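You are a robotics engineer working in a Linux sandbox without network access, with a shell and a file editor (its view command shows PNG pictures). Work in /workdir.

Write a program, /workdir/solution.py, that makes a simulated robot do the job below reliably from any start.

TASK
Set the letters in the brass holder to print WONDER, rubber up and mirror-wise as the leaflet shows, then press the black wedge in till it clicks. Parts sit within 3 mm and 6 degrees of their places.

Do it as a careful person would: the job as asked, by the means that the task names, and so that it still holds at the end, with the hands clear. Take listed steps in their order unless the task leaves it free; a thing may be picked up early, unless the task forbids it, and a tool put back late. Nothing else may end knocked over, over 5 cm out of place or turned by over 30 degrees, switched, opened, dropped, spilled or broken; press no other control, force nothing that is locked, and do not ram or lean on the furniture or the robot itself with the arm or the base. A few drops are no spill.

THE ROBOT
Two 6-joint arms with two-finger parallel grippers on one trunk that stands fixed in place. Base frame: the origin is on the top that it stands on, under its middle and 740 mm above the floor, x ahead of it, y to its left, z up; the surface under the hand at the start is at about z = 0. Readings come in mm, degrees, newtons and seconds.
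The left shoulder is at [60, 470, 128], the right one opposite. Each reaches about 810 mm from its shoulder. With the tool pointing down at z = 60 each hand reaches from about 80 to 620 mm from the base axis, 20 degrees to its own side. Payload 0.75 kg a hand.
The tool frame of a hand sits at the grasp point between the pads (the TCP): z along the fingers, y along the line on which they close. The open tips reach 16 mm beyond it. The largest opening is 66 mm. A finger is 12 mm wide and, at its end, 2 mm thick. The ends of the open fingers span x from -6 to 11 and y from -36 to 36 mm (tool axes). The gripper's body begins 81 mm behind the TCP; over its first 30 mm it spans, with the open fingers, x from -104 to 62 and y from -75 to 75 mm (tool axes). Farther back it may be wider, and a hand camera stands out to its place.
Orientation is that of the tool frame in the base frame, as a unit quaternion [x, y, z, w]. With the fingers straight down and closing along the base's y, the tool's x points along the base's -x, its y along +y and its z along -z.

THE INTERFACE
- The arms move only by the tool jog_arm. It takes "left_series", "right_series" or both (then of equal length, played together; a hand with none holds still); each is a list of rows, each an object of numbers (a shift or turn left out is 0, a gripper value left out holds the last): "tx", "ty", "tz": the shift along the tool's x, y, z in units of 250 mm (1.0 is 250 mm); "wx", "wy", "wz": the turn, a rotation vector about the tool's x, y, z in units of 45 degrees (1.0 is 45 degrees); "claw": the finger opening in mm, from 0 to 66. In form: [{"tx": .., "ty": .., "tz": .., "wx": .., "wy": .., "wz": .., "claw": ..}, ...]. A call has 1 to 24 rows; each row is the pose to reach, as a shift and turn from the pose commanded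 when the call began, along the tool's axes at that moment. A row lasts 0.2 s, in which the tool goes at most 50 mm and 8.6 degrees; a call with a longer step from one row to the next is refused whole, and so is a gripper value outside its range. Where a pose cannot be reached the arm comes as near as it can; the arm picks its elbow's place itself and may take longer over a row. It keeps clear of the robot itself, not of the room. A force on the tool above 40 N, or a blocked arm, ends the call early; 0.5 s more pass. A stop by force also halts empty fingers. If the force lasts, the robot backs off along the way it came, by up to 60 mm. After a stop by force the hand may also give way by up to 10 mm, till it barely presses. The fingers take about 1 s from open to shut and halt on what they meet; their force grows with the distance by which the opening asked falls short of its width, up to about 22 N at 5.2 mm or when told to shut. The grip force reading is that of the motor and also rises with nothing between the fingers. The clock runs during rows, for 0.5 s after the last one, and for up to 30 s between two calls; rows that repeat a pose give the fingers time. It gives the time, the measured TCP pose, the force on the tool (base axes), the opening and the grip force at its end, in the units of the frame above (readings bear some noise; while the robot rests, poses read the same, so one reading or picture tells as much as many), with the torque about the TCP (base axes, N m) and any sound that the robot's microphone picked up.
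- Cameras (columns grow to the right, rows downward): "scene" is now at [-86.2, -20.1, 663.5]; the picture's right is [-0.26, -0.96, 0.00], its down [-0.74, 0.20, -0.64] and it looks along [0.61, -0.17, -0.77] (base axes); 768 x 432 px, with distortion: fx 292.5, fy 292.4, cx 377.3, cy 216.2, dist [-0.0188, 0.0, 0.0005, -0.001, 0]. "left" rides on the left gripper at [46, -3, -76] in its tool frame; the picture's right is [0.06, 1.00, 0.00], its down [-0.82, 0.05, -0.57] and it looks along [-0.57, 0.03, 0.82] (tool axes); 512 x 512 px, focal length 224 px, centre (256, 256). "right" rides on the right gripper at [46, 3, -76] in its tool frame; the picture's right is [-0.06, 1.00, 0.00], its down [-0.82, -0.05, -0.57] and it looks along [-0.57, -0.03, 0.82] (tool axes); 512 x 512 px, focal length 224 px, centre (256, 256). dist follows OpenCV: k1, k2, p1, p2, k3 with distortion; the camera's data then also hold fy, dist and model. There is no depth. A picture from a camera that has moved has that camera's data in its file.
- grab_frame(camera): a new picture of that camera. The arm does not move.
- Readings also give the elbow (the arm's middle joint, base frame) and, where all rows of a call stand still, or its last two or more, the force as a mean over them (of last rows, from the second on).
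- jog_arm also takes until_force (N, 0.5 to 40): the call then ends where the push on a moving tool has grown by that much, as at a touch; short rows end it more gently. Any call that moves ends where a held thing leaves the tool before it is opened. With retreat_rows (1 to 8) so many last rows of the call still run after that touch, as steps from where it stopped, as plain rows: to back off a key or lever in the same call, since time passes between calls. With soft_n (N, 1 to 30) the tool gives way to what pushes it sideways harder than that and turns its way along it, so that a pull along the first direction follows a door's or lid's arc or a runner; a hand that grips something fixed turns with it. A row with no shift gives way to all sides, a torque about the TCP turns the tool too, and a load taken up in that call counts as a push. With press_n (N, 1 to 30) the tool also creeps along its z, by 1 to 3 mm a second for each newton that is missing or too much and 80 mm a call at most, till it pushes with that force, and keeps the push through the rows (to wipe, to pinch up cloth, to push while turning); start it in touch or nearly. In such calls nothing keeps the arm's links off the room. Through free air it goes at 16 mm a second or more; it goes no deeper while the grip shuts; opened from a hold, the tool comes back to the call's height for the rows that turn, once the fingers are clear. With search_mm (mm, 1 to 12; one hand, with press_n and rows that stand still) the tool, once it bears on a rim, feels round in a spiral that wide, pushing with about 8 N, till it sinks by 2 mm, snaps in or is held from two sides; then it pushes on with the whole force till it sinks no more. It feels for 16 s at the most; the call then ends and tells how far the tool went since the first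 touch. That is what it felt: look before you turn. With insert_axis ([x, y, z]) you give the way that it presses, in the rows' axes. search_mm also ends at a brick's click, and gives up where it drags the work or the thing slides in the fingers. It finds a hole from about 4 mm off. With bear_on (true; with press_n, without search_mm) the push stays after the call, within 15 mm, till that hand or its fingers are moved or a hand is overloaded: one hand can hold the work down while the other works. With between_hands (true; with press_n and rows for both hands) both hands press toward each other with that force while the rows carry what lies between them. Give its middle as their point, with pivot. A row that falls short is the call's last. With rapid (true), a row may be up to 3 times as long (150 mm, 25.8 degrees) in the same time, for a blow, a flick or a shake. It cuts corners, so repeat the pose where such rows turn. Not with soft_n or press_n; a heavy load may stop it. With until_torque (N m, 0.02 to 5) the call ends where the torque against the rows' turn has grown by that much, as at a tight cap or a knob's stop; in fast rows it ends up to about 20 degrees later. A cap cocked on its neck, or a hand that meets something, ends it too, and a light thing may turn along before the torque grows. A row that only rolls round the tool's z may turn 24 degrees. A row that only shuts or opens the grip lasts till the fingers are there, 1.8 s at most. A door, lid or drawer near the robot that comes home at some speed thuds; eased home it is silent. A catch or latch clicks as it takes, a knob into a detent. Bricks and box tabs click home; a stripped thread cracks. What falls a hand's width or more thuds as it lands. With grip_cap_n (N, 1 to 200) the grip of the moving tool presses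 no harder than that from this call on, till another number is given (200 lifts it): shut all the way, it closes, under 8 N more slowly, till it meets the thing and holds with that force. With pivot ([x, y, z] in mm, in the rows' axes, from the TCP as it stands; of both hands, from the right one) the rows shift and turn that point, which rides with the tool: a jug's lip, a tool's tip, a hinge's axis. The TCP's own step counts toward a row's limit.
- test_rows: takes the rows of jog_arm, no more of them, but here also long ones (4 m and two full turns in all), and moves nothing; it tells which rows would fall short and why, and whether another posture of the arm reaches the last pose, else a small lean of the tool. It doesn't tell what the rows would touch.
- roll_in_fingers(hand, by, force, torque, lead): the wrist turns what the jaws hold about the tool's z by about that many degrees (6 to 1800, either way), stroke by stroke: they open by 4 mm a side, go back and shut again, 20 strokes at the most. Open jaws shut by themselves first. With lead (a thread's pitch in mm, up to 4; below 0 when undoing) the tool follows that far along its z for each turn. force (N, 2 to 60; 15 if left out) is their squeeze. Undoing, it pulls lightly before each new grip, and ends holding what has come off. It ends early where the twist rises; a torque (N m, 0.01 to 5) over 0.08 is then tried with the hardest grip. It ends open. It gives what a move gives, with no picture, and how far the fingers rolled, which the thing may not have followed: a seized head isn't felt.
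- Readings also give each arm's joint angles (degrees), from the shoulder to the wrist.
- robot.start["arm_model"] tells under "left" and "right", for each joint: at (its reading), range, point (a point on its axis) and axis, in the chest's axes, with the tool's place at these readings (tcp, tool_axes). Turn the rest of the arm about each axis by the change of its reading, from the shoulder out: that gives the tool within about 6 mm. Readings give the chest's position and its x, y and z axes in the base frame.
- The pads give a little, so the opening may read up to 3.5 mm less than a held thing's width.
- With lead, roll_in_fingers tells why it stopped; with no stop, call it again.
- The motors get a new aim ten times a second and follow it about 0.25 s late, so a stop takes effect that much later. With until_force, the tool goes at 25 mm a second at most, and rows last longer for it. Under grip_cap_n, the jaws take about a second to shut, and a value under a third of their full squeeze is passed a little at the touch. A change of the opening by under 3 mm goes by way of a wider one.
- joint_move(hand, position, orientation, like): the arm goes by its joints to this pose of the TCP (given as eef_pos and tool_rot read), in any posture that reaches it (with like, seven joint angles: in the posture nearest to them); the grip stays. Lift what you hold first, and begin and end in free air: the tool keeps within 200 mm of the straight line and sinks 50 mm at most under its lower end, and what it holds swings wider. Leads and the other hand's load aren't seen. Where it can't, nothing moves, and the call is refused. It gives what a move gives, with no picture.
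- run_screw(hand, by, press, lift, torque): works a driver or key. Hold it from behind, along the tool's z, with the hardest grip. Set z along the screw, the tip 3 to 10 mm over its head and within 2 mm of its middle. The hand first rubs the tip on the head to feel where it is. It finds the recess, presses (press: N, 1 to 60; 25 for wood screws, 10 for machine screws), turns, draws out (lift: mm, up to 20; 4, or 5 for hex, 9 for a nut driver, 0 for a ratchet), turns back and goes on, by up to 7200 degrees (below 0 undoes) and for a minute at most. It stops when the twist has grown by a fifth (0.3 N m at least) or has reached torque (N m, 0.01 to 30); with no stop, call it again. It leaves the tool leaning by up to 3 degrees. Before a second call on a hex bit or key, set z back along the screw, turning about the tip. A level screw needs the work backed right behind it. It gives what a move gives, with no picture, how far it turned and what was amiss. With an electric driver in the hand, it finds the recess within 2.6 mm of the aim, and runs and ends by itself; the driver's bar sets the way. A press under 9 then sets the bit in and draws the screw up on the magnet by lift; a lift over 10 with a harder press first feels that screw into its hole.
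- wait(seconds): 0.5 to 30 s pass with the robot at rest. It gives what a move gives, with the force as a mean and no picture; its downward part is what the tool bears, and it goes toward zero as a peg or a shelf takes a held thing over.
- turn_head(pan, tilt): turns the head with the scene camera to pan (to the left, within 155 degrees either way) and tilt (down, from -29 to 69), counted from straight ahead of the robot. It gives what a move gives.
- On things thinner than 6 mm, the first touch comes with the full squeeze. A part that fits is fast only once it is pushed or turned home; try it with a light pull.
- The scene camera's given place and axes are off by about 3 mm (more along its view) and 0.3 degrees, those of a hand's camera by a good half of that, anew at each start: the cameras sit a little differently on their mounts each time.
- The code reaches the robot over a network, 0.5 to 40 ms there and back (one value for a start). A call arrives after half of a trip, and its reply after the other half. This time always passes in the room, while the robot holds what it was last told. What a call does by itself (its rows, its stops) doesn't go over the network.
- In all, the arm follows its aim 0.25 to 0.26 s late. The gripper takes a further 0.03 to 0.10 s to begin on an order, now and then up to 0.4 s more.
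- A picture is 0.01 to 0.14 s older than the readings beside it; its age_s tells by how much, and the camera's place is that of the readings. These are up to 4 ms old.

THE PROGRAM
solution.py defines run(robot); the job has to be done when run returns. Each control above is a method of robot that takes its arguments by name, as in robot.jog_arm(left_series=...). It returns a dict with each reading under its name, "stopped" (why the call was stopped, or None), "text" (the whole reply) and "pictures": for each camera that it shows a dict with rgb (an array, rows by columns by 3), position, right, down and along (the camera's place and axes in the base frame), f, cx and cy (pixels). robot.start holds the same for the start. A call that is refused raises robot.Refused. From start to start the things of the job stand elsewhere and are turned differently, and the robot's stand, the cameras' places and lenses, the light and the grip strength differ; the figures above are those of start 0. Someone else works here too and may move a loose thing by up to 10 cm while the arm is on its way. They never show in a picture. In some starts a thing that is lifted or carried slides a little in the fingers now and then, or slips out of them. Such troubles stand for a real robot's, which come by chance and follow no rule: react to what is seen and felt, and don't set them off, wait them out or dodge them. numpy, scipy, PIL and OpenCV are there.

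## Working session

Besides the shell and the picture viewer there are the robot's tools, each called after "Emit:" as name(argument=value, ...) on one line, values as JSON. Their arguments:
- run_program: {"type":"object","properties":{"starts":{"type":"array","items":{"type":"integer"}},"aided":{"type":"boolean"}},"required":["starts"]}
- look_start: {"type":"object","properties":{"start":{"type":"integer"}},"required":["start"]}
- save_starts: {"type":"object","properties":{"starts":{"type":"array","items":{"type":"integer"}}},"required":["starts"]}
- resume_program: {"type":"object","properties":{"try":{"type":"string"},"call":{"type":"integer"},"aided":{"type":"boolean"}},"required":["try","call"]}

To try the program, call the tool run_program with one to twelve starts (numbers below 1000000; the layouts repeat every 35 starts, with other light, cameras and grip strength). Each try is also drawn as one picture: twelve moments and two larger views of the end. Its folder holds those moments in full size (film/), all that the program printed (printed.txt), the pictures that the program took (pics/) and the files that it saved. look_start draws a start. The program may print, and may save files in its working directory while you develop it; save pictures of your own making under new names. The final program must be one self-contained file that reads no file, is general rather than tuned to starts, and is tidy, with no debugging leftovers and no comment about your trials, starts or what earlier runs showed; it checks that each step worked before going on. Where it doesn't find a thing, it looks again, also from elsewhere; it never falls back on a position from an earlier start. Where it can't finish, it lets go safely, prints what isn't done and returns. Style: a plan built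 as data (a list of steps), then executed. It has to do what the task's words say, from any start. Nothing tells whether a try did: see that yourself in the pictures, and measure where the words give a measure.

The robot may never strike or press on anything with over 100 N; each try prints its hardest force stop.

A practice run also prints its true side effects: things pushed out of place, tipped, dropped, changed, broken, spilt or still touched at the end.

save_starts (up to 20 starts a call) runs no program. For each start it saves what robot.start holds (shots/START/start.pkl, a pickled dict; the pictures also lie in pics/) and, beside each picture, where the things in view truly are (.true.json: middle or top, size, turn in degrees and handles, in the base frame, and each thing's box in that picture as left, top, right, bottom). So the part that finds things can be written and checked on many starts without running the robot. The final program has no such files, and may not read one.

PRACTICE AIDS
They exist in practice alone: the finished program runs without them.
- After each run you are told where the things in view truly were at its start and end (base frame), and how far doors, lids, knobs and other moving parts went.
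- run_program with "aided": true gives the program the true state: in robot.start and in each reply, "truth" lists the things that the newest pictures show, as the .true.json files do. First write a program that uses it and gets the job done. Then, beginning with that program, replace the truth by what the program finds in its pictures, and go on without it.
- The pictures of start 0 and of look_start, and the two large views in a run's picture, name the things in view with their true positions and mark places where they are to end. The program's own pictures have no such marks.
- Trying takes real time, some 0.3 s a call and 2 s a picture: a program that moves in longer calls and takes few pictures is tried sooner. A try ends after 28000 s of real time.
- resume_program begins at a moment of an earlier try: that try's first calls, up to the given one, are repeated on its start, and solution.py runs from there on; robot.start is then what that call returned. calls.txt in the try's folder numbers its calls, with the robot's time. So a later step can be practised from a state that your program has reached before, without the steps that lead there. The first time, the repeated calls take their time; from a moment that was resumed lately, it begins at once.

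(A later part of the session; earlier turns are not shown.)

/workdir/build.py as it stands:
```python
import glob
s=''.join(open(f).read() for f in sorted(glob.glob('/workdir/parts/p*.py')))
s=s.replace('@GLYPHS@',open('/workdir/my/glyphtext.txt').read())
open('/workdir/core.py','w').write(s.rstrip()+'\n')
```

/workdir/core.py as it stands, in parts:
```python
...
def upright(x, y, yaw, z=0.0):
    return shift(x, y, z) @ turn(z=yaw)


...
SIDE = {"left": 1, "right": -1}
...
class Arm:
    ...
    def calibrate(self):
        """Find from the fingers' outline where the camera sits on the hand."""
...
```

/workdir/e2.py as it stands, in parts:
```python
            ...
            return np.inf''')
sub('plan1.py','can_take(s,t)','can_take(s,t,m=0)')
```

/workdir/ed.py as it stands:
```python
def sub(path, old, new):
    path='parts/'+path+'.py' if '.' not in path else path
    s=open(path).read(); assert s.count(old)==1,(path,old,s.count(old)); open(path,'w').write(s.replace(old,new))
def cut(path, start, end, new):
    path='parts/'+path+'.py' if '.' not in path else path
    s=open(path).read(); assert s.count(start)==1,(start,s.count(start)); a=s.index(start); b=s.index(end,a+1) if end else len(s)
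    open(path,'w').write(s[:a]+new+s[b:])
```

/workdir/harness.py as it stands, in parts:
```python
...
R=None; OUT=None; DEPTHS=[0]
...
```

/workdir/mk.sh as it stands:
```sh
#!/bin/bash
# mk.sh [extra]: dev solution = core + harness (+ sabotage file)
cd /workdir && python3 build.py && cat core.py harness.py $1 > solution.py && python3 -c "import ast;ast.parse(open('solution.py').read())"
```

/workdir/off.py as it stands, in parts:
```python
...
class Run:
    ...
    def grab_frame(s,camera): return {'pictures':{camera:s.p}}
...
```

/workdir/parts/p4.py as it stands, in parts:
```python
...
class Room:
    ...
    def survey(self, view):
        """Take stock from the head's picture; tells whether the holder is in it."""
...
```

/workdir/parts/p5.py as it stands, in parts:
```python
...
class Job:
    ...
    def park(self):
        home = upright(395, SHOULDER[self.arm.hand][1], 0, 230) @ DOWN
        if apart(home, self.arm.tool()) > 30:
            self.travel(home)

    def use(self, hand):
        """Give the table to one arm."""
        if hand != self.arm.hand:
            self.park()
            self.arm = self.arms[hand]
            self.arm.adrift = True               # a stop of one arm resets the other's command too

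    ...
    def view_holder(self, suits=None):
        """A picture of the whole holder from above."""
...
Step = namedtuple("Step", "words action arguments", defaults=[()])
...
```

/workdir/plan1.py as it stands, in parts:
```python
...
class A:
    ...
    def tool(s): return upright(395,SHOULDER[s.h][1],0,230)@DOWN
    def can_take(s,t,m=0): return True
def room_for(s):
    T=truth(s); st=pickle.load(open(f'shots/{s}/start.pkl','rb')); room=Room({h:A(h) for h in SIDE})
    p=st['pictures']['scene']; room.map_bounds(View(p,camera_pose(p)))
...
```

```bash
cd /workdir && python3 - <<'E'
from ed import *
sub('plan1.py','''    def can_take(s,t,m=0): return True
''','''    def can_take(s,t,m=0): return True
    def value(s,n): return 21.0
''')
E
(OMP_NUM_THREADS=1 timeout 500 python3 plan1.py $(seq 0 2 34) > my/pa.txt & OMP_NUM_THREADS=1 timeout 500 python3 plan1.py $(seq 1 2 33) > my/pb.txt; wait); cat my/pa.txt my/pb.txt | sort -n | cut -c1-170
```

```text
0 R r24(0.0,0)|E r12(0.0,0)|D r-0(0.0,0)|N r-0(0.0,0)|O r-0(0.0,0)|W r-0(0.0,0)|w r-0(2.8,0) 1s
1 R r-0(0.0,0)|E l-0> r-0(0.0,0)|D r-0(0.0,0)|N r-0(0.0,0)|O r-0(0.0,0)|W r-0(0.0,0)|w r-0(0.0,0) 1s
2 R r-0(0.0,0)|E r-0(0.0,0)|D r-0(0.0,0)|N r-0(0.0,0)|O r-0(0.0,0)|W r-0(0.0,0)|w r-0(0.0,0) 0s
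3 R r-0(0.0,0)|E r-0(0.0,0)|D r-0(0.0,0)|N r-0(0.0,0)|O r-0(0.0,0)|W r-0(0.0,0)|w r-0(0.0,0) 0s
4 R r-0(0.0,0)|E r-0(0.0,0)|D r-0(0.0,0)|N r-0(0.0,0)|O r-0(0.0,0)|W r-0(0.0,0)|w r-0(0.0,0) 0s
5 R r-0> l-0(0.5,0)|E l-0(0.5,0)|D r24(1.4,0)|N r24> l-0(0.5,0)|O r12(1.9,0)|W r-12(0.3,0)|w r-0(1.4,0) 2s
6 R r-24(0.0,0)|E r-0(0.0,0)|D r-0(0.0,0)|N r-0(0.0,0)|O r-0(0.0,0)|W r-0(0.0,0)|w r-0(0.0,0) 0s
7 R r-0(3.4,0)|E r-0(4.5,0)|D r-0> l-0(0.5,0)|N l-0(0.5,0)|O l-24(0.5,0)|W l-0(0.5,0)|w r-0> l-0(0.5,0) 2s
8 R r-0(0.7,0)|E r-0(0.7,0)|D r-0(0.7,0)|N r-0(0.7,0)|O r-0(0.7,0)|W r-0(0.0,0)|w l-0(0.5,0) 0s
9 R r12(0.0,0)|E r12(0.0,0)|D r12(0.0,0)|N r-0(0.1,0)|O r-0(0.0,0)|W r-0(0.0,0)|w r-0(0.0,0) 0s
10 R r-12(0.0,0)|E r-12(0.0,0)|D r12(0.4,0)|N r12(1.3,0)|O r24(0.0,0)|W r34(0.0,0)|w r-12(0.0,0) 1s
11 R r-0(0.0,0)|E r-0(0.0,0)|D r-0(0.0,0)|N r-0(0.0,0)|O r-0(0.0,0)|W l-0> r-0(0.0,0)|w r-24(3.6,0) 1s
12 R r-0(0.0,0)|E r-0(0.0,0)|D r-0(0.0,0)|N r-0(0.0,0)|O r-0(0.0,0)|W r-12(0.8,0)|w r-0(0.0,0) 0s
13 R r-0(0.0,0)|E r-0(0.0,0)|D r-0(0.1,0)|N r-0(1.9,0)|O r12(0.0,0)|W r12(1.9,0)|w l-0(0.5,0) 1s
14 R r-0(0.0,0)|E r-0(0.0,0)|D r12(0.0,0)|N r-0(0.0,0)|O r-0(0.0,0)|W r-0(0.0,0)|w r-0(0.0,0) 0s
15 R r-0> l-0(0.5,0)|E l-0(0.5,0)|D r-0> l-0(0.5,0)|N l24(0.5,0)|O r-0> l-0(0.5,0)|W l-12(0.5,0)|w r-0> l-0(0.5,0) 2s
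16 R r-0(0.0,0)|E r-0(0.0,0)|D r-12(0.9,0)|N r24> r-0(0.0,0)|O r-0(0.0,0)|W r-0(0.0,0)|w r-0(0.0,0) 1s
17 R r-24(0.0,0)|E r-0(0.0,0)|D r-0(0.0,0)|N r-0(0.0,0)|O r-0(0.0,0)|W r-0(0.0,0)|w r12(0.0,0) 0s
18 R r-0(0.0,0)|E r-0(0.0,0)|D r-0(0.0,0)|N r-0(0.0,0)|O r-0(0.0,0)|W r-0(0.0,0)|w r24(0.0,0) 0s
19 R r-0(0.0,0)|E r-0(0.0,0)|D r-0(0.0,0)|N r-0(0.0,0)|O r-0(0.0,0)|W r-12(0.0,0)|w r-0(0.0,0) 0s
20 R r12(0.0,0)|E r-0(0.0,0)|D r12(0.0,0)|N r-0(0.0,0)|O r-0(0.0,0)|W r-0(0.0,0)|w r-0(0.0,0) 1s
21 R r12(0.5,0)|E r12(1.4,0)|D l-0> r24(0.0,0)|N r24(0.8,0)|O r34(0.0,0)|W r24(4.1,0)|w l12(2.0,0) 2s
22 R r-0(0.0,0)|E r-0(0.0,0)|D r-0(0.0,0)|N r-0(0.0,0)|O r-0(0.0,0)|W r-0(0.0,0)|w r-0(1.4,0) 0s
23 R r-0> l-0(0.5,0)|E l-0(0.5,0)|D l-0(0.5,0)|N r-0> l-0(0.5,0)|O r12(2.7,0)|W r-0(4.5,0)|w r-0(2.8,0) 2s
24 R r-0(0.0,0)|E r-0(0.0,0)|D r-0(0.0,0)|N r-0(0.0,0)|O r-0(0.0,0)|W r-0(0.0,0)|w r-0(0.0,0) 0s
25 R r-0(0.0,0)|E r-0(0.0,0)|D r-0(0.0,0)|N r-0(0.0,0)|O r-0(0.0,0)|W r12(0.0,0)|w r-0(0.0,0) 0s
26 R r-0(0.0,0)|E r-0(0.0,0)|D r-0(0.0,0)|N r-0(0.0,0)|O r-0(0.0,0)|W r-0(0.0,0)|w r-0(0.7,0) 0s
27 R r-0(0.0,0)|E r-0(0.0,0)|D r-0(0.0,0)|N r-12(0.0,0)|O r-0(0.0,0)|W r-0(0.0,0)|w r-12(1.0,0) 0s
28 R r12> r-0(0.0,0)|E r-0(0.0,0)|D r-0(0.0,0)|N r-0(0.0,0)|O r-0(0.0,0)|W r-0(0.0,0)|w r-0(0.0,0) 0s
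29 R r24(5.1,88)|E r-24(7.3,70)|D l12(2.5,45)|N r-36(1.2,29)|O r-36(0.3,2)|W r24(1.2,0)|w r-24(3.6,0) 3s
30 R r-0(0.0,0)|E l-0> r-0(0.0,0)|D r-12(0.4,0)|N r-0(0.0,0)|O r-12(0.0,0)|W r-0(0.0,0)|w r-0(0.0,0) 1s
31 R r-0(0.0,0)|E r-0(0.0,0)|D r-0(0.0,0)|N r-12(0.0,0)|O r-12(0.0,0)|W r12(1.0,0)|w r34(6.1,0) 1s
32 R r-0(0.0,0)|E r-12(0.0,0)|D r-0(0.0,0)|N r-0(0.0,0)|O r-0(0.0,0)|W r-0(0.0,0)|w r-0(0.0,0) 0s
33 R r-0(0.0,0)|E r-0(0.1,0)|D r-0(0.0,0)|N r-0(0.0,0)|O r-0(0.0,0)|W r-0(0.0,0)|w r-0(0.0,0) 0s
34 R r-0(0.0,0)|E l12> r-0(0.0,0)|D r-0(0.0,0)|N r-0(0.0,0)|O r-0(0.0,0)|W r-0(0.0,0)|w r-0(0.0,0) 1s
```

```bash
cd /workdir && awk '$1>=722 && $1<=741' runs/049_start169/res.txt | cut -c1-150 | grep -v "fit \|push" | head; cat > sab_resume.py <<'E'

def sabotage(R):
    global PLAN
    R.start=dict(R.start); R.start['pictures']={h:R.r.grab_frame(camera=h)['pictures'][h] for h in SIDE}
    def stock(j):
        j.room.row=['R','E','D']; j.room.slack=12; j.room.holder=upright(429,42,-170); j.checked=list(j.room.row); j.room.touched|=set('RED')
        j.arm=j.arms['right']
        for hand in ('right','left'):
            j.use(hand); j.park(); j.arm.calibrate()
        j.survey(); j.view_holder()
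    PLAN=[Step('stock',stock)]+PLAN[4:]
E
./mk.sh sab_resume.py
```

```text
733  1292  sight_holder -> [431.7  42.   -0.5] [  -0.     0.  -166.3] 
733  1292  check_row -> slack 13.5 TRUE D dxyz [11.3 -0.3 11. ] yaw 0 tilt 0
733  1292  pick N
736  1298   study -> wedge(360,-277,162) S(342,-405,88) O(176,-149,174) W(299,-108,-32) A(262,-19,-86) strangers [(284, 231)] off [-0.   0.2  0.2  2.3
739  1304   survey -> wedge(360,-277,162) S(342,-405,88) O(176,-149,174) W(299,-108,-32) A(262,-19,-86) strangers [(284, 231), (295, -179), (414, 218)
739  1304   search_holder N
741  1308    sight_holder -> [432.   42.   -0.5] [  -0.     0.  -166.2] 
741  1308   search_holder -> TRUE in holder [169.  192.6  11. ] tilt 90
```

Emit:
resume_program(try="049_start169", call=733, aided=true)

```text
start 169: the program ran to its end; ended at 1846 s after 332 calls; force stops 1, the hardest at 43 N; side effects: none; picture: runs/050_start169/film.png
truly, at the start (base frame, mm): brass letter holder middle [429.0, 42.0, 12.0], turned -170.0 degrees; letter r stamp middle [377.0, -221.0, 16.0], turned -131.0 degrees; letter e stamp middle [442.0, -213.0, 16.0], turned -67.0 degrees; letter d stamp middle [174.0, 5.0, 16.0], turned -126.0 degrees; letter n stamp middle [291.0, -207.0, 16.0], turned 0.0 degrees; letter o stamp middle [176.0, -142.0, 16.0], turned -9.0 degrees; letter w stamp middle [299.0, -109.0, 16.0], turned -36.0 degrees; locking wedge middle [364.0, -284.0, 14.0], turned -15.0 degrees; letter a stamp middle [268.0, -20.0, 16.0], turned -90.0 degrees; letter s stamp middle [338.0, -410.0, 16.0], turned -90.0 degrees; leaflet middle [621.0, -169.0, 133.0], turned -90.0 degrees; brass finial middle [413.0, 220.0, 15.0], turned -90.0 degrees; brass finial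 middle [413.0, 270.0, 15.0], turned -90.0 degrees; shrine column middle [423.0, 335.0, 69.0], turned -90.0 degrees; shrine roof middle [298.0, 320.0, 22.0], turned -90.0 degrees; plum paint tub middle [678.0, -495.0, 23.0], turned -105.0 degrees
truly, at the end (base frame, mm): brass letter holder middle [430.0, 42.0, 12.0], turned -170.0 degrees; letter r stamp middle [487.0, 53.0, 27.0], turned -169.0 degrees; letter e stamp middle [472.0, 50.0, 27.0], turned -169.0 degrees; letter d stamp middle [456.0, 47.0, 27.0], turned -169.0 degrees; letter n stamp middle [437.0, 44.0, 27.0], turned -169.0 degrees; letter o stamp middle [417.0, 40.0, 27.0], turned -169.0 degrees; letter w stamp middle [393.0, 36.0, 27.0], turned -169.0 degrees; locking wedge middle [371.0, 32.0, 25.0], turned 10.0 degrees; shrine column middle [423.0, 395.0, 69.0], turned -90.0 degrees; shrine column middle [423.0, 335.0, 69.0], turned -90.0 degrees; letter s stamp middle [338.0, -410.0, 16.0], turned -90.0 degrees; shrine plinth middle [318.0, 545.0, 10.0], turned -90.0 degrees; column stand middle [423.0, 365.0, 10.0], turned -90.0 degrees; leaflet middle [626.0, 545.0, 133.0], turned -90.0 degrees; shrine roof middle [298.0, 320.0, 22.0], turned -90.0 degrees; brass finial middle [413.0, 270.0, 15.0], turned -90.0 degrees
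Trying to set the N: the N is nowhere to be seen.
Trying to set the W: the W is not where it was.
WONDER is set and the wedge has clicked.
calls 330 clock 1846.5 cpu 28
```

```bash
cd /workdir && ./mk.sh && cp core.py my/core_ctx13b.py
```

```text
(no output)
```

Emit:
run_program(starts=[215,217,219,223,225,228,231,233,235,237,239,241], aided=true)

```text
start 215: the program ran to its end; ended at 425 s after 307 calls; force stops 0; side effects: none; picture: runs/051_start215/film.png
truly, at the start (base frame, mm): brass letter holder middle [223.0, 115.0, 12.0], turned -83.0 degrees; letter r stamp middle [434.0, -168.0, 16.0], turned -56.0 degrees; letter e stamp middle [298.0, -27.0, 16.0], turned 71.0 degrees; letter d stamp middle [337.0, -178.0, 16.0], turned -19.0 degrees; letter n stamp middle [196.0, -427.0, 16.0], turned 129.0 degrees; letter o stamp middle [137.0, -186.0, 16.0], turned 55.0 degrees; letter w stamp middle [424.0, -9.0, 16.0], turned -138.0 degrees; locking wedge middle [306.0, -84.0, 14.0], turned -116.0 degrees; brass finial middle [363.0, 220.0, 15.0], turned -90.0 degrees; brass finial middle [363.0, 270.0, 15.0], turned -90.0 degrees; letter a stamp middle [218.0, -20.0, 16.0], turned -90.0 degrees; shrine column middle [373.0, 335.0, 69.0], turned -90.0 degrees; shrine roof middle [248.0, 320.0, 22.0], turned -90.0 degrees; leaflet middle [573.0, -193.0, 133.0], turned -92.0 degrees; shrine column middle [373.0, 395.0, 69.0], turned -90.0 degrees; letter s stamp middle [288.0, -410.0, 16.0], turned -90.0 degrees
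truly, at the end (base frame, mm): brass letter holder middle [224.0, 118.0, 12.0], turned -83.0 degrees; letter r stamp middle [216.0, 176.0, 27.0], turned -83.0 degrees; letter e stamp middle [218.0, 161.0, 27.0], turned -83.0 degrees; letter d stamp middle [221.0, 144.0, 27.0], turned -83.0 degrees; letter n stamp middle [223.0, 126.0, 27.0], turned -83.0 degrees; letter o stamp middle [225.0, 105.0, 27.0], turned -83.0 degrees; letter w stamp middle [228.0, 81.0, 27.0], turned -83.0 degrees; locking wedge middle [231.0, 59.0, 25.0], turned 97.0 degrees; shrine column middle [373.0, 395.0, 69.0], turned -90.0 degrees; shrine column middle [373.0, 335.0, 69.0], turned -90.0 degrees; leaflet middle [577.0, 545.0, 133.0], turned -90.0 degrees; column stand middle [373.0, 365.0, 10.0], turned -90.0 degrees; letter s stamp middle [288.0, -410.0, 16.0], turned -90.0 degrees; shrine plinth middle [268.0, 545.0, 10.0], turned -90.0 degrees; brass finial middle [363.0, 270.0, 15.0], turned -90.0 degrees; shrine roof middle [248.0, 320.0, 22.0], turned -90.0 degrees
Trying to set the N: stopped in row 21 (right hand): the held thing left the tool; the commanded pose is now the measured one.
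WONDER is set and the wedge has clicked.
calls 307 clock 425.2 cpu 17

start 217: the program ran to its end; ended at 412 s after 253 calls; force stops 0; side effects: none; picture: runs/051_start217/film.png
truly, at the start (base frame, mm): brass letter holder middle [278.0, 67.0, 12.0], turned -1.0 degrees; letter r stamp middle [280.0, -288.0, 16.0], turned 171.0 degrees; letter e stamp middle [24.0, -203.0, 16.0], turned 109.0 degrees; letter d stamp middle [307.0, -140.0, 16.0], turned -80.0 degrees; letter n stamp middle [262.0, -10.0, 16.0], turned -118.0 degrees; letter o stamp middle [257.0, -139.0, 16.0], turned 133.0 degrees; letter w stamp middle [181.0, -74.0, 16.0], turned 51.0 degrees; locking wedge middle [348.0, -133.0, 14.0], turned -179.0 degrees; brass finial middle [313.0, 220.0, 15.0], turned -90.0 degrees; brass finial middle [313.0, 270.0, 15.0], turned -90.0 degrees; letter a stamp middle [168.0, -20.0, 16.0], turned -90.0 degrees; leaflet middle [505.0, -176.0, 133.0], turned -98.0 degrees; shrine column middle [323.0, 335.0, 69.0], turned -90.0 degrees; moss paint tub middle [578.0, 105.0, 23.0], turned -90.0 degrees; indigo paint tub middle [598.0, 175.0, 23.0], turned -72.0 degrees; letter s stamp middle [238.0, -410.0, 16.0], turned -90.0 degrees
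truly, at the end (base frame, mm): brass letter holder middle [278.0, 66.0, 12.0], turned 0.0 degrees; letter r stamp middle [220.0, 66.0, 27.0], turned 0.0 degrees; letter e stamp middle [235.0, 66.0, 27.0], turned 0.0 degrees; letter d stamp middle [252.0, 66.0, 27.0], turned 0.0 degrees; letter n stamp middle [271.0, 66.0, 27.0], turned 180.0 degrees; letter o stamp middle [291.0, 66.0, 27.0], turned 0.0 degrees; letter w stamp middle [315.0, 66.0, 27.0], turned 0.0 degrees; locking wedge middle [338.0, 66.0, 25.0], turned 0.0 degrees; shrine column middle [323.0, 395.0, 69.0], turned -90.0 degrees; leaflet middle [526.0, 545.0, 133.0], turned -90.0 degrees; shrine column middle [323.0, 335.0, 69.0], turned -90.0 degrees; column stand middle [323.0, 365.0, 10.0], turned -90.0 degrees; letter s stamp middle [238.0, -410.0, 16.0], turned -90.0 degrees; plum paint tub middle [578.0, -495.0, 23.0], turned -105.0 degrees; shrine plinth middle [218.0, 545.0, 10.0], turned -90.0 degrees; brass finial middle [313.0, 270.0, 15.0], turned -90.0 degrees
WONDER is set and the wedge has clicked.
calls 253 clock 412.3 cpu 14

start 219: the program ran to its end; ended at 307 s after 349 calls; force stops 0; side effects: none; picture: runs/051_start219/film.png
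truly, at the start (base frame, mm): brass letter holder middle [180.0, -325.0, 12.0], turned 47.0 degrees; letter r stamp middle [274.0, -261.0, 16.0], turned -104.0 degrees; letter e stamp middle [316.0, -312.0, 16.0], turned -169.0 degrees; letter d stamp middle [344.0, -91.0, 16.0], turned 21.0 degrees; letter n stamp middle [265.0, -178.0, 16.0], turned 107.0 degrees; letter o stamp middle [432.0, -224.0, 16.0], turned 145.0 degrees; letter w stamp middle [398.0, -100.0, 16.0], turned 53.0 degrees; locking wedge middle [299.0, -512.0, 14.0], turned 108.0 degrees; shrine column middle [423.0, 345.0, 69.0], turned -90.0 degrees; shrine plinth middle [318.0, 495.0, 10.0], turned -90.0 degrees; letter s stamp middle [338.0, -460.0, 16.0], turned -90.0 degrees; shrine column middle [423.0, 285.0, 69.0], turned -90.0 degrees; leaflet middle [627.0, 495.0, 133.0], turned -90.0 degrees; column stand middle [423.0, 315.0, 10.0], turned -90.0 degrees; shrine roof middle [298.0, 270.0, 22.0], turned -90.0 degrees; brass finial middle [413.0, 220.0, 15.0], turned -90.0 degrees
truly, at the end (base frame, mm): brass letter holder middle [180.0, -325.0, 12.0], turned 47.0 degrees; letter r stamp middle [139.0, -368.0, 27.0], turned 47.0 degrees; letter e stamp middle [150.0, -356.0, 27.0], turned 47.0 degrees; letter d stamp middle [161.0, -344.0, 27.0], turned 47.0 degrees; letter n stamp middle [174.0, -331.0, 27.0], turned 47.0 degrees; letter o stamp middle [189.0, -316.0, 27.0], turned -133.0 degrees; letter w stamp middle [205.0, -298.0, 27.0], turned 47.0 degrees; locking wedge middle [220.0, -282.0, 25.0], turned 46.0 degrees; shrine column middle [423.0, 345.0, 69.0], turned -90.0 degrees; letter s stamp middle [338.0, -460.0, 16.0], turned -90.0 degrees; shrine plinth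 middle [318.0, 495.0, 10.0], turned -90.0 degrees; shrine column middle [423.0, 285.0, 69.0], turned -90.0 degrees; leaflet middle [627.0, 495.0, 133.0], turned -90.0 degrees; column stand middle [423.0, 315.0, 10.0], turned -90.0 degrees; shrine roof middle [298.0, 270.0, 22.0], turned -90.0 degrees; leaflet middle [594.0, -238.0, 133.0], turned -94.0 degrees
WONDER is set and the wedge has clicked.
calls 349 clock 306.7 cpu 11

start 223: the program ran to its end; ended at 502 s after 318 calls; force stops 0; side effects: none; picture: runs/051_start223/film.png
truly, at the start (base frame, mm): brass letter holder middle [336.0, 12.0, 12.0], turned 79.0 degrees; letter r stamp middle [412.0, -32.0, 16.0], turned 178.0 degrees; letter e stamp middle [470.0, -127.0, 16.0], turned 92.0 degrees; letter d stamp middle [439.0, -233.0, 16.0], turned -145.0 degrees; letter n stamp middle [306.0, -136.0, 16.0], turned -100.0 degrees; letter o stamp middle [418.0, -296.0, 16.0], turned 26.0 degrees; letter w stamp middle [212.0, -206.0, 16.0], turned -47.0 degrees; locking wedge middle [216.0, 1.0, 14.0], turned -100.0 degrees; letter a stamp middle [268.0, -20.0, 16.0], turned -90.0 degrees; brass finial middle [413.0, 220.0, 15.0], turned -90.0 degrees; letter s stamp middle [338.0, -410.0, 16.0], turned -90.0 degrees; brass finial middle [413.0, 270.0, 15.0], turned -90.0 degrees; leaflet middle [617.0, -236.0, 133.0], turned -91.0 degrees; shrine roof middle [298.0, 320.0, 22.0], turned -90.0 degrees; shrine column middle [423.0, 335.0, 69.0], turned -90.0 degrees; column stand middle [423.0, 365.0, 10.0], turned -90.0 degrees
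truly, at the end (base frame, mm): brass letter holder middle [332.0, 3.0, 12.0], turned 78.0 degrees; letter r stamp middle [320.0, -54.0, 27.0], turned 78.0 degrees; letter e stamp middle [324.0, -39.0, 27.0], turned 78.0 degrees; letter d stamp middle [327.0, -22.0, 27.0], turned 78.0 degrees; letter n stamp middle [330.0, -4.0, 27.0], turned -102.0 degrees; letter o stamp middle [335.0, 16.0, 27.0], turned 78.0 degrees; letter w stamp middle [340.0, 40.0, 27.0], turned 78.0 degrees; locking wedge middle [345.0, 61.0, 25.0], turned 78.0 degrees; shrine column middle [423.0, 395.0, 69.0], turned -90.0 degrees; shrine column middle [423.0, 335.0, 69.0], turned -90.0 degrees; letter s stamp middle [338.0, -410.0, 16.0], turned -90.0 degrees; shrine plinth middle [318.0, 545.0, 10.0], turned -90.0 degrees; column stand middle [423.0, 365.0, 10.0], turned -90.0 degrees; leaflet middle [626.0, 545.0, 133.0], turned -90.0 degrees; shrine roof middle [298.0, 320.0, 22.0], turned -90.0 degrees; brass finial middle [413.0, 270.0, 15.0], turned -90.0 degrees
Trying to set the E: the E is not in its place.
Trying to set the E: stopped in row 3 (right hand): the held thing left the tool; the commanded pose is now the measured one.
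WONDER is set and the wedge has clicked.
calls 318 clock 501.8 cpu 19

start 225: the program ran to its end; ended at 510 s after 331 calls; force stops 0; side effects: none; picture: runs/051_start225/film.png
truly, at the start (base frame, mm): brass letter holder middle [263.0, 127.0, 12.0], turned -28.0 degrees; letter r stamp middle [268.0, -350.0, 16.0], turned -171.0 degrees; letter e stamp middle [166.0, -48.0, 16.0], turned 112.0 degrees; letter d stamp middle [304.0, -81.0, 16.0], turned 21.0 degrees; letter n stamp middle [160.0, -176.0, 16.0], turned -64.0 degrees; letter o stamp middle [322.0, -194.0, 16.0], turned 18.0 degrees; letter w stamp middle [219.0, -111.0, 16.0], turned 94.0 degrees; locking wedge middle [317.0, -284.0, 14.0], turned -125.0 degrees; brass finial middle [363.0, 220.0, 15.0], turned -90.0 degrees; letter a stamp middle [218.0, -20.0, 16.0], turned -90.0 degrees; brass finial middle [363.0, 270.0, 15.0], turned -90.0 degrees; shrine column middle [373.0, 335.0, 69.0], turned -90.0 degrees; leaflet middle [564.0, -187.0, 133.0], turned -89.0 degrees; shrine roof middle [248.0, 320.0, 22.0], turned -90.0 degrees; letter s stamp middle [288.0, -410.0, 16.0], turned -90.0 degrees; shrine column middle [373.0, 395.0, 69.0], turned -90.0 degrees
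truly, at the end (base frame, mm): brass letter holder middle [263.0, 127.0, 12.0], turned -27.0 degrees; letter r stamp middle [211.0, 154.0, 27.0], turned -27.0 degrees; letter e stamp middle [225.0, 147.0, 27.0], turned -27.0 degrees; letter d stamp middle [240.0, 139.0, 27.0], turned -27.0 degrees; letter n stamp middle [257.0, 131.0, 27.0], turned 153.0 degrees; letter o stamp middle [275.0, 121.0, 27.0], turned -27.0 degrees; letter w stamp middle [296.0, 110.0, 27.0], turned -27.0 degrees; locking wedge middle [316.0, 99.0, 25.0], turned 153.0 degrees; shrine column middle [373.0, 395.0, 69.0], turned -90.0 degrees; shrine column middle [373.0, 335.0, 69.0], turned -90.0 degrees; leaflet middle [576.0, 545.0, 133.0], turned -90.0 degrees; column stand middle [373.0, 365.0, 10.0], turned -90.0 degrees; letter s stamp middle [288.0, -410.0, 16.0], turned -90.0 degrees; shrine plinth middle [268.0, 545.0, 10.0], turned -90.0 degrees; brass finial middle [363.0, 270.0, 15.0], turned -90.0 degrees; shrine roof middle [248.0, 320.0, 22.0], turned -90.0 degrees
Trying to set the O: the O has left the fingers.
WONDER is set and the wedge has clicked.
calls 331 clock 509.7 cpu 18

start 228: the program ran to its end; ended at 894 s after 3428 calls; force stops 0; side effects: none; picture: runs/051_start228/film.png
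truly, at the start (base frame, mm): brass letter holder middle [229.0, -312.0, 12.0], turned 49.0 degrees; letter r stamp middle [344.0, -374.0, 16.0], turned 166.0 degrees; letter e stamp middle [383.0, -166.0, 16.0], turned -100.0 degrees; letter d stamp middle [248.0, -208.0, 16.0], turned -144.0 degrees; letter n stamp middle [321.0, -109.0, 16.0], turned -84.0 degrees; letter o stamp middle [341.0, -330.0, 16.0], turned 37.0 degrees; letter w stamp middle [382.0, -78.0, 16.0], turned 163.0 degrees; locking wedge middle [179.0, -419.0, 14.0], turned -35.0 degrees; shrine column middle [423.0, 345.0, 69.0], turned -90.0 degrees; letter s stamp middle [338.0, -460.0, 16.0], turned -90.0 degrees; shrine plinth middle [318.0, 495.0, 10.0], turned -90.0 degrees; shrine column middle [423.0, 285.0, 69.0], turned -90.0 degrees; column stand middle [423.0, 315.0, 10.0], turned -90.0 degrees; leaflet middle [627.0, 495.0, 133.0], turned -90.0 degrees; shrine roof middle [298.0, 270.0, 22.0], turned -90.0 degrees; leaflet middle [613.0, -275.0, 133.0], turned -94.0 degrees
truly, at the end (base frame, mm): brass letter holder middle [221.0, -325.0, 12.0], turned 51.0 degrees; letter r stamp middle [184.0, -370.0, 27.0], turned 51.0 degrees; letter e stamp middle [194.0, -358.0, 27.0], turned 51.0 degrees; letter d stamp middle [204.0, -346.0, 27.0], turned 51.0 degrees; letter n stamp middle [216.0, -331.0, 27.0], turned -129.0 degrees; letter o stamp middle [229.0, -315.0, 27.0], turned -129.0 degrees; letter w stamp middle [245.0, -296.0, 27.0], turned 51.0 degrees; locking wedge middle [179.0, -419.0, 14.0], turned -35.0 degrees; shrine column middle [423.0, 345.0, 69.0], turned -90.0 degrees; shrine plinth middle [318.0, 495.0, 10.0], turned -90.0 degrees; letter s stamp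 middle [338.0, -460.0, 16.0], turned -90.0 degrees; shrine column middle [423.0, 285.0, 69.0], turned -90.0 degrees; column stand middle [423.0, 315.0, 10.0], turned -90.0 degrees; leaflet middle [627.0, 495.0, 133.0], turned -90.0 degrees; shrine roof middle [298.0, 270.0, 22.0], turned -90.0 degrees; brass finial middle [413.0, 220.0, 15.0], turned -90.0 degrees
Trying to press the wedge in till it clicks: the wedge is no longer there.
Trying to press the wedge in till it clicks: the wedge is no longer there.
Trying to press the wedge in till it clicks: the wedge is no longer there.
Trying to press the wedge in till it clicks: the wedge is no longer there.
Trying to press the wedge in till it clicks: the wedge is not where it was.
Trying to press the wedge in till it clicks: the wedge is no longer there.
Trying to press the wedge in till it clicks: the wedge is no longer there.
Trying to press the wedge in till it clicks: the wedge is no longer there.
Trying to press the wedge in till it clicks: the wedge is no longer there.
Trying to press the wedge in till it clicks: the wedge is no longer there.
Trying to press the wedge in till it clicks: the wedge is no longer there.
Trying to press the wedge in till it clicks: the wedge is no longer there.
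Not done: press the wedge in till it clicks; take the hands away.
calls 3428 clock 893.7 cpu 128

start 231: the program ran to its end; ended at 469 s after 272 calls; force stops 0; side effects: none; picture: runs/051_start231/film.png
truly, at the start (base frame, mm): brass letter holder middle [462.0, -23.0, 12.0], turned 95.0 degrees; letter r stamp middle [264.0, -278.0, 16.0], turned -94.0 degrees; letter e stamp middle [490.0, -301.0, 16.0], turned -116.0 degrees; letter d stamp middle [398.0, 39.0, 16.0], turned -89.0 degrees; letter n stamp middle [152.0, -208.0, 16.0], turned -143.0 degrees; letter o stamp middle [345.0, -501.0, 16.0], turned -31.0 degrees; letter w stamp middle [438.0, -175.0, 16.0], turned -113.0 degrees; locking wedge middle [96.0, -47.0, 14.0], turned 91.0 degrees; letter a stamp middle [268.0, -20.0, 16.0], turned -90.0 degrees; brass finial middle [413.0, 220.0, 15.0], turned -90.0 degrees; brass finial middle [413.0, 270.0, 15.0], turned -90.0 degrees; shrine column middle [423.0, 335.0, 69.0], turned -90.0 degrees; shrine roof middle [298.0, 320.0, 22.0], turned -90.0 degrees; leaflet middle [622.0, -185.0, 133.0], turned -89.0 degrees; letter s stamp middle [338.0, -410.0, 16.0], turned -90.0 degrees; moss paint tub middle [678.0, 105.0, 23.0], turned -90.0 degrees
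truly, at the end (base frame, mm): brass letter holder middle [459.0, -27.0, 12.0], turned 94.0 degrees; letter r stamp middle [463.0, -85.0, 27.0], turned 94.0 degrees; letter e stamp middle [462.0, -69.0, 27.0], turned 94.0 degrees; letter d stamp middle [460.0, -53.0, 27.0], turned 94.0 degrees; letter n stamp middle [459.0, -34.0, 27.0], turned 94.0 degrees; letter o stamp middle [457.0, -14.0, 27.0], turned 94.0 degrees; letter w stamp middle [456.0, 10.0, 27.0], turned 94.0 degrees; locking wedge middle [454.0, 33.0, 25.0], turned -86.0 degrees; shrine column middle [423.0, 395.0, 69.0], turned -90.0 degrees; shrine column middle [423.0, 335.0, 69.0], turned -90.0 degrees; letter s stamp middle [338.0, -410.0, 16.0], turned -90.0 degrees; column stand middle [423.0, 365.0, 10.0], turned -90.0 degrees; shrine plinth middle [318.0, 545.0, 10.0], turned -90.0 degrees; leaflet middle [627.0, 545.0, 133.0], turned -90.0 degrees; shrine roof middle [298.0, 320.0, 22.0], turned -90.0 degrees; brass finial middle [413.0, 270.0, 15.0], turned -90.0 degrees
Trying to set the R: stopped in row 14 (right hand): the held thing left the tool; the commanded pose is now the measured one.
Trying to set the N: the N is not where it was.
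WONDER is set and the wedge has clicked.
calls 272 clock 468.6 cpu 16

start 233: the program ran to its end; ended at 458 s after 376 calls; force stops 0; side effects: none; picture: runs/051_start233/film.png
truly, at the start (base frame, mm): brass letter holder middle [233.0, 89.0, 12.0], turned -44.0 degrees; letter r stamp middle [370.0, -195.0, 16.0], turned 79.0 degrees; letter e stamp middle [375.0, 14.0, 16.0], turned 122.0 degrees; letter d stamp middle [344.0, 99.0, 16.0], turned 33.0 degrees; letter n stamp middle [216.0, -463.0, 16.0], turned 67.0 degrees; letter o stamp middle [329.0, -327.0, 16.0], turned 143.0 degrees; letter w stamp middle [453.0, -63.0, 16.0], turned 71.0 degrees; locking wedge middle [328.0, -210.0, 14.0], turned 51.0 degrees; letter a stamp middle [268.0, -20.0, 16.0], turned -90.0 degrees; brass finial middle [413.0, 220.0, 15.0], turned -90.0 degrees; brass finial middle [413.0, 270.0, 15.0], turned -90.0 degrees; letter s stamp middle [338.0, -410.0, 16.0], turned -90.0 degrees; shrine column middle [423.0, 335.0, 69.0], turned -90.0 degrees; leaflet middle [616.0, -183.0, 133.0], turned -92.0 degrees; shrine roof middle [298.0, 320.0, 22.0], turned -90.0 degrees; moss paint tub middle [678.0, 105.0, 23.0], turned -90.0 degrees
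truly, at the end (base frame, mm): brass letter holder middle [232.0, 89.0, 12.0], turned -44.0 degrees; letter r stamp middle [190.0, 130.0, 27.0], turned -44.0 degrees; letter e stamp middle [202.0, 119.0, 27.0], turned -44.0 degrees; letter d stamp middle [213.0, 107.0, 27.0], turned -44.0 degrees; letter n stamp middle [227.0, 95.0, 27.0], turned -44.0 degrees; letter o stamp middle [242.0, 81.0, 27.0], turned 136.0 degrees; letter w stamp middle [259.0, 63.0, 27.0], turned -43.0 degrees; locking wedge middle [276.0, 48.0, 25.0], turned -43.0 degrees; shrine column middle [423.0, 395.0, 69.0], turned -90.0 degrees; shrine column middle [423.0, 335.0, 69.0], turned -90.0 degrees; letter s stamp middle [338.0, -410.0, 16.0], turned -90.0 degrees; column stand middle [423.0, 365.0, 10.0], turned -90.0 degrees; shrine plinth middle [318.0, 545.0, 10.0], turned -90.0 degrees; leaflet middle [626.0, 545.0, 133.0], turned -90.0 degrees; shrine roof middle [298.0, 320.0, 22.0], turned -90.0 degrees; brass finial middle [413.0, 270.0, 15.0], turned -90.0 degrees
WONDER is set and the wedge has clicked.
calls 376 clock 458.3 cpu 17

start 235: the program ran to its end; ended at 318 s after 296 calls; force stops 0; side effects: none; picture: runs/051_start235/film.png
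truly, at the start (base frame, mm): brass letter holder middle [377.0, -199.0, 12.0], turned -160.0 degrees; letter r stamp middle [410.0, -482.0, 16.0], turned 171.0 degrees; letter e stamp middle [152.0, -240.0, 16.0], turned 43.0 degrees; letter d stamp middle [197.0, -63.0, 16.0], turned 163.0 degrees; letter n stamp middle [392.0, -296.0, 16.0], turned -131.0 degrees; letter o stamp middle [259.0, -219.0, 16.0], turned 20.0 degrees; letter w stamp middle [234.0, 91.0, 16.0], turned 140.0 degrees; locking wedge middle [221.0, -439.0, 14.0], turned 151.0 degrees; shrine column middle [423.0, 395.0, 69.0], turned -90.0 degrees; shrine column middle [423.0, 335.0, 69.0], turned -90.0 degrees; letter s stamp middle [338.0, -410.0, 16.0], turned -90.0 degrees; shrine plinth middle [318.0, 545.0, 10.0], turned -90.0 degrees; column stand middle [423.0, 365.0, 10.0], turned -90.0 degrees; leaflet middle [627.0, 545.0, 133.0], turned -90.0 degrees; shrine roof middle [298.0, 320.0, 22.0], turned -90.0 degrees; brass finial middle [413.0, 270.0, 15.0], turned -90.0 degrees
truly, at the end (base frame, mm): brass letter holder middle [380.0, -197.0, 12.0], turned -160.0 degrees; letter r stamp middle [435.0, -176.0, 27.0], turned -160.0 degrees; letter e stamp middle [420.0, -182.0, 27.0], turned -160.0 degrees; letter d stamp middle [404.0, -188.0, 27.0], turned -160.0 degrees; letter n stamp middle [387.0, -194.0, 27.0], turned 20.0 degrees; letter o stamp middle [368.0, -202.0, 27.0], turned -160.0 degrees; letter w stamp middle [345.0, -210.0, 27.0], turned -160.0 degrees; locking wedge middle [324.0, -217.0, 25.0], turned 20.0 degrees; shrine column middle [423.0, 395.0, 69.0], turned -90.0 degrees; letter s stamp middle [338.0, -410.0, 16.0], turned -90.0 degrees; shrine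 column middle [423.0, 335.0, 69.0], turned -90.0 degrees; shrine plinth middle [318.0, 545.0, 10.0], turned -90.0 degrees; column stand middle [423.0, 365.0, 10.0], turned -90.0 degrees; leaflet middle [627.0, 545.0, 133.0], turned -90.0 degrees; shrine roof middle [298.0, 320.0, 22.0], turned -90.0 degrees; brass finial middle [413.0, 270.0, 15.0], turned -90.0 degrees
WONDER is set and the wedge has clicked.
calls 296 clock 317.9 cpu 11

start 237: the program ran to its end; ended at 323 s after 289 calls; force stops 0; side effects: none; picture: runs/051_start237/film.png
truly, at the start (base frame, mm): brass letter holder middle [420.0, -406.0, 12.0], turned -120.0 degrees; letter r stamp middle [366.0, -300.0, 16.0], turned -12.0 degrees; letter e stamp middle [248.0, -153.0, 16.0], turned -12.0 degrees; letter d stamp middle [323.0, -259.0, 16.0], turned 117.0 degrees; letter n stamp middle [218.0, -360.0, 16.0], turned 5.0 degrees; letter o stamp middle [271.0, -84.0, 16.0], turned 119.0 degrees; letter w stamp middle [266.0, 44.0, 16.0], turned -47.0 degrees; locking wedge middle [209.0, -486.0, 14.0], turned -69.0 degrees; shrine column middle [423.0, 395.0, 69.0], turned -90.0 degrees; shrine column middle [423.0, 335.0, 69.0], turned -90.0 degrees; letter s stamp middle [338.0, -410.0, 16.0], turned -90.0 degrees; column stand middle [423.0, 365.0, 10.0], turned -90.0 degrees; shrine plinth middle [318.0, 545.0, 10.0], turned -90.0 degrees; leaflet middle [627.0, 545.0, 133.0], turned -90.0 degrees; shrine roof middle [298.0, 320.0, 22.0], turned -90.0 degrees; brass finial middle [413.0, 270.0, 15.0], turned -90.0 degrees
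truly, at the end (base frame, mm): brass letter holder middle [420.0, -405.0, 12.0], turned -120.0 degrees; letter r stamp middle [449.0, -354.0, 27.0], turned -120.0 degrees; letter e stamp middle [441.0, -368.0, 27.0], turned -120.0 degrees; letter d stamp middle [433.0, -383.0, 27.0], turned -120.0 degrees; letter n stamp middle [424.0, -399.0, 27.0], turned -120.0 degrees; letter o stamp middle [414.0, -417.0, 27.0], turned -120.0 degrees; letter w stamp middle [401.0, -438.0, 27.0], turned -120.0 degrees; locking wedge middle [391.0, -457.0, 25.0], turned -120.0 degrees; shrine column middle [423.0, 395.0, 69.0], turned -90.0 degrees; shrine column middle [423.0, 335.0, 69.0], turned -90.0 degrees; letter s stamp middle [338.0, -410.0, 16.0], turned -90.0 degrees; column stand middle [423.0, 365.0, 10.0], turned -90.0 degrees; shrine plinth middle [318.0, 545.0, 10.0], turned -90.0 degrees; leaflet middle [627.0, 545.0, 133.0], turned -90.0 degrees; shrine roof middle [298.0, 320.0, 22.0], turned -90.0 degrees; brass finial middle [413.0, 270.0, 15.0], turned -90.0 degrees
Trying to press the wedge in till it clicks: stopped in row 19 (right hand): the held thing left the tool; the commanded pose is now the measured one.
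WONDER is set and the wedge has clicked.
calls 289 clock 323.0 cpu 14

start 239: the program ran to its end; ended at 503 s after 287 calls; force stops 0; side effects: none; picture: runs/051_start239/film.png
truly, at the start (base frame, mm): brass letter holder middle [429.0, 42.0, 12.0], turned -170.0 degrees; letter r stamp middle [377.0, -221.0, 16.0], turned -131.0 degrees; letter e stamp middle [442.0, -213.0, 16.0], turned -67.0 degrees; letter d stamp middle [174.0, 5.0, 16.0], turned -126.0 degrees; letter n stamp middle [291.0, -207.0, 16.0], turned 0.0 degrees; letter o stamp middle [176.0, -142.0, 16.0], turned -9.0 degrees; letter w stamp middle [299.0, -109.0, 16.0], turned -36.0 degrees; locking wedge middle [364.0, -284.0, 14.0], turned -15.0 degrees; letter a stamp middle [268.0, -20.0, 16.0], turned -90.0 degrees; brass finial middle [413.0, 220.0, 15.0], turned -90.0 degrees; brass finial middle [413.0, 270.0, 15.0], turned -90.0 degrees; shrine column middle [423.0, 335.0, 69.0], turned -90.0 degrees; shrine roof middle [298.0, 320.0, 22.0], turned -90.0 degrees; letter s stamp middle [338.0, -410.0, 16.0], turned -90.0 degrees; shrine column middle [423.0, 395.0, 69.0], turned -90.0 degrees; column stand middle [423.0, 365.0, 10.0], turned -90.0 degrees
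truly, at the end (base frame, mm): brass letter holder middle [431.0, 42.0, 12.0], turned -170.0 degrees; letter r stamp middle [488.0, 52.0, 27.0], turned -170.0 degrees; letter e stamp middle [473.0, 49.0, 27.0], turned -170.0 degrees; letter d stamp middle [456.0, 46.0, 27.0], turned -170.0 degrees; letter n stamp middle [438.0, 43.0, 27.0], turned -170.0 degrees; letter o stamp middle [418.0, 39.0, 27.0], turned -170.0 degrees; letter w stamp middle [394.0, 35.0, 27.0], turned -170.0 degrees; locking wedge middle [372.0, 31.0, 25.0], turned -171.0 degrees; shrine column middle [423.0, 395.0, 69.0], turned -90.0 degrees; shrine column middle [423.0, 335.0, 69.0], turned -90.0 degrees; letter s stamp middle [338.0, -410.0, 16.0], turned -90.0 degrees; shrine plinth middle [318.0, 545.0, 10.0], turned -90.0 degrees; column stand middle [423.0, 365.0, 10.0], turned -90.0 degrees; leaflet middle [626.0, 545.0, 133.0], turned -90.0 degrees; shrine roof middle [298.0, 320.0, 22.0], turned -90.0 degrees; brass finial middle [413.0, 270.0, 15.0], turned -90.0 degrees
Trying to set the N: the N is not where it was.
WONDER is set and the wedge has clicked.
calls 287 clock 503.5 cpu 19

start 241: the program ran to its end; ended at 358 s after 321 calls; force stops 0; side effects: none; picture: runs/051_start241/film.png
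truly, at the start (base frame, mm): brass letter holder middle [88.0, -231.0, 12.0], turned -128.0 degrees; letter r stamp middle [344.0, -112.0, 16.0], turned -125.0 degrees; letter e stamp middle [138.0, -119.0, 16.0], turned -51.0 degrees; letter d stamp middle [205.0, -238.0, 16.0], turned 123.0 degrees; letter n stamp middle [280.0, -346.0, 16.0], turned 64.0 degrees; letter o stamp middle [363.0, -288.0, 16.0], turned 5.0 degrees; letter w stamp middle [372.0, -60.0, 16.0], turned 67.0 degrees; locking wedge middle [70.0, -354.0, 14.0], turned 115.0 degrees; shrine column middle [323.0, 395.0, 69.0], turned -90.0 degrees; leaflet middle [527.0, 545.0, 133.0], turned -90.0 degrees; shrine column middle [323.0, 335.0, 69.0], turned -90.0 degrees; column stand middle [323.0, 365.0, 10.0], turned -90.0 degrees; letter s stamp middle [238.0, -410.0, 16.0], turned -90.0 degrees; plum paint tub middle [578.0, -495.0, 23.0], turned -105.0 degrees; shrine plinth middle [218.0, 545.0, 10.0], turned -90.0 degrees; brass finial middle [313.0, 270.0, 15.0], turned -90.0 degrees
truly, at the end (base frame, mm): brass letter holder middle [88.0, -231.0, 12.0], turned -128.0 degrees; letter r stamp middle [124.0, -185.0, 27.0], turned -128.0 degrees; letter e stamp middle [114.0, -197.0, 27.0], turned -128.0 degrees; letter d stamp middle [104.0, -210.0, 27.0], turned -128.0 degrees; letter n stamp middle [92.0, -225.0, 27.0], turned -128.0 degrees; letter o stamp middle [80.0, -241.0, 27.0], turned 52.0 degrees; letter w stamp middle [65.0, -260.0, 27.0], turned -128.0 degrees; locking wedge middle [52.0, -278.0, 25.0], turned -127.0 degrees; shrine column middle [323.0, 395.0, 69.0], turned -90.0 degrees; leaflet middle [527.0, 545.0, 133.0], turned -90.0 degrees; shrine column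 middle [323.0, 335.0, 69.0], turned -90.0 degrees; column stand middle [323.0, 365.0, 10.0], turned -90.0 degrees; letter s stamp middle [238.0, -410.0, 16.0], turned -90.0 degrees; shrine plinth middle [218.0, 545.0, 10.0], turned -90.0 degrees; plum paint tub middle [578.0, -495.0, 23.0], turned -105.0 degrees; brass finial middle [313.0, 270.0, 15.0], turned -90.0 degrees
WONDER is set and the wedge has clicked.
calls 321 clock 358.4 cpu 16
```

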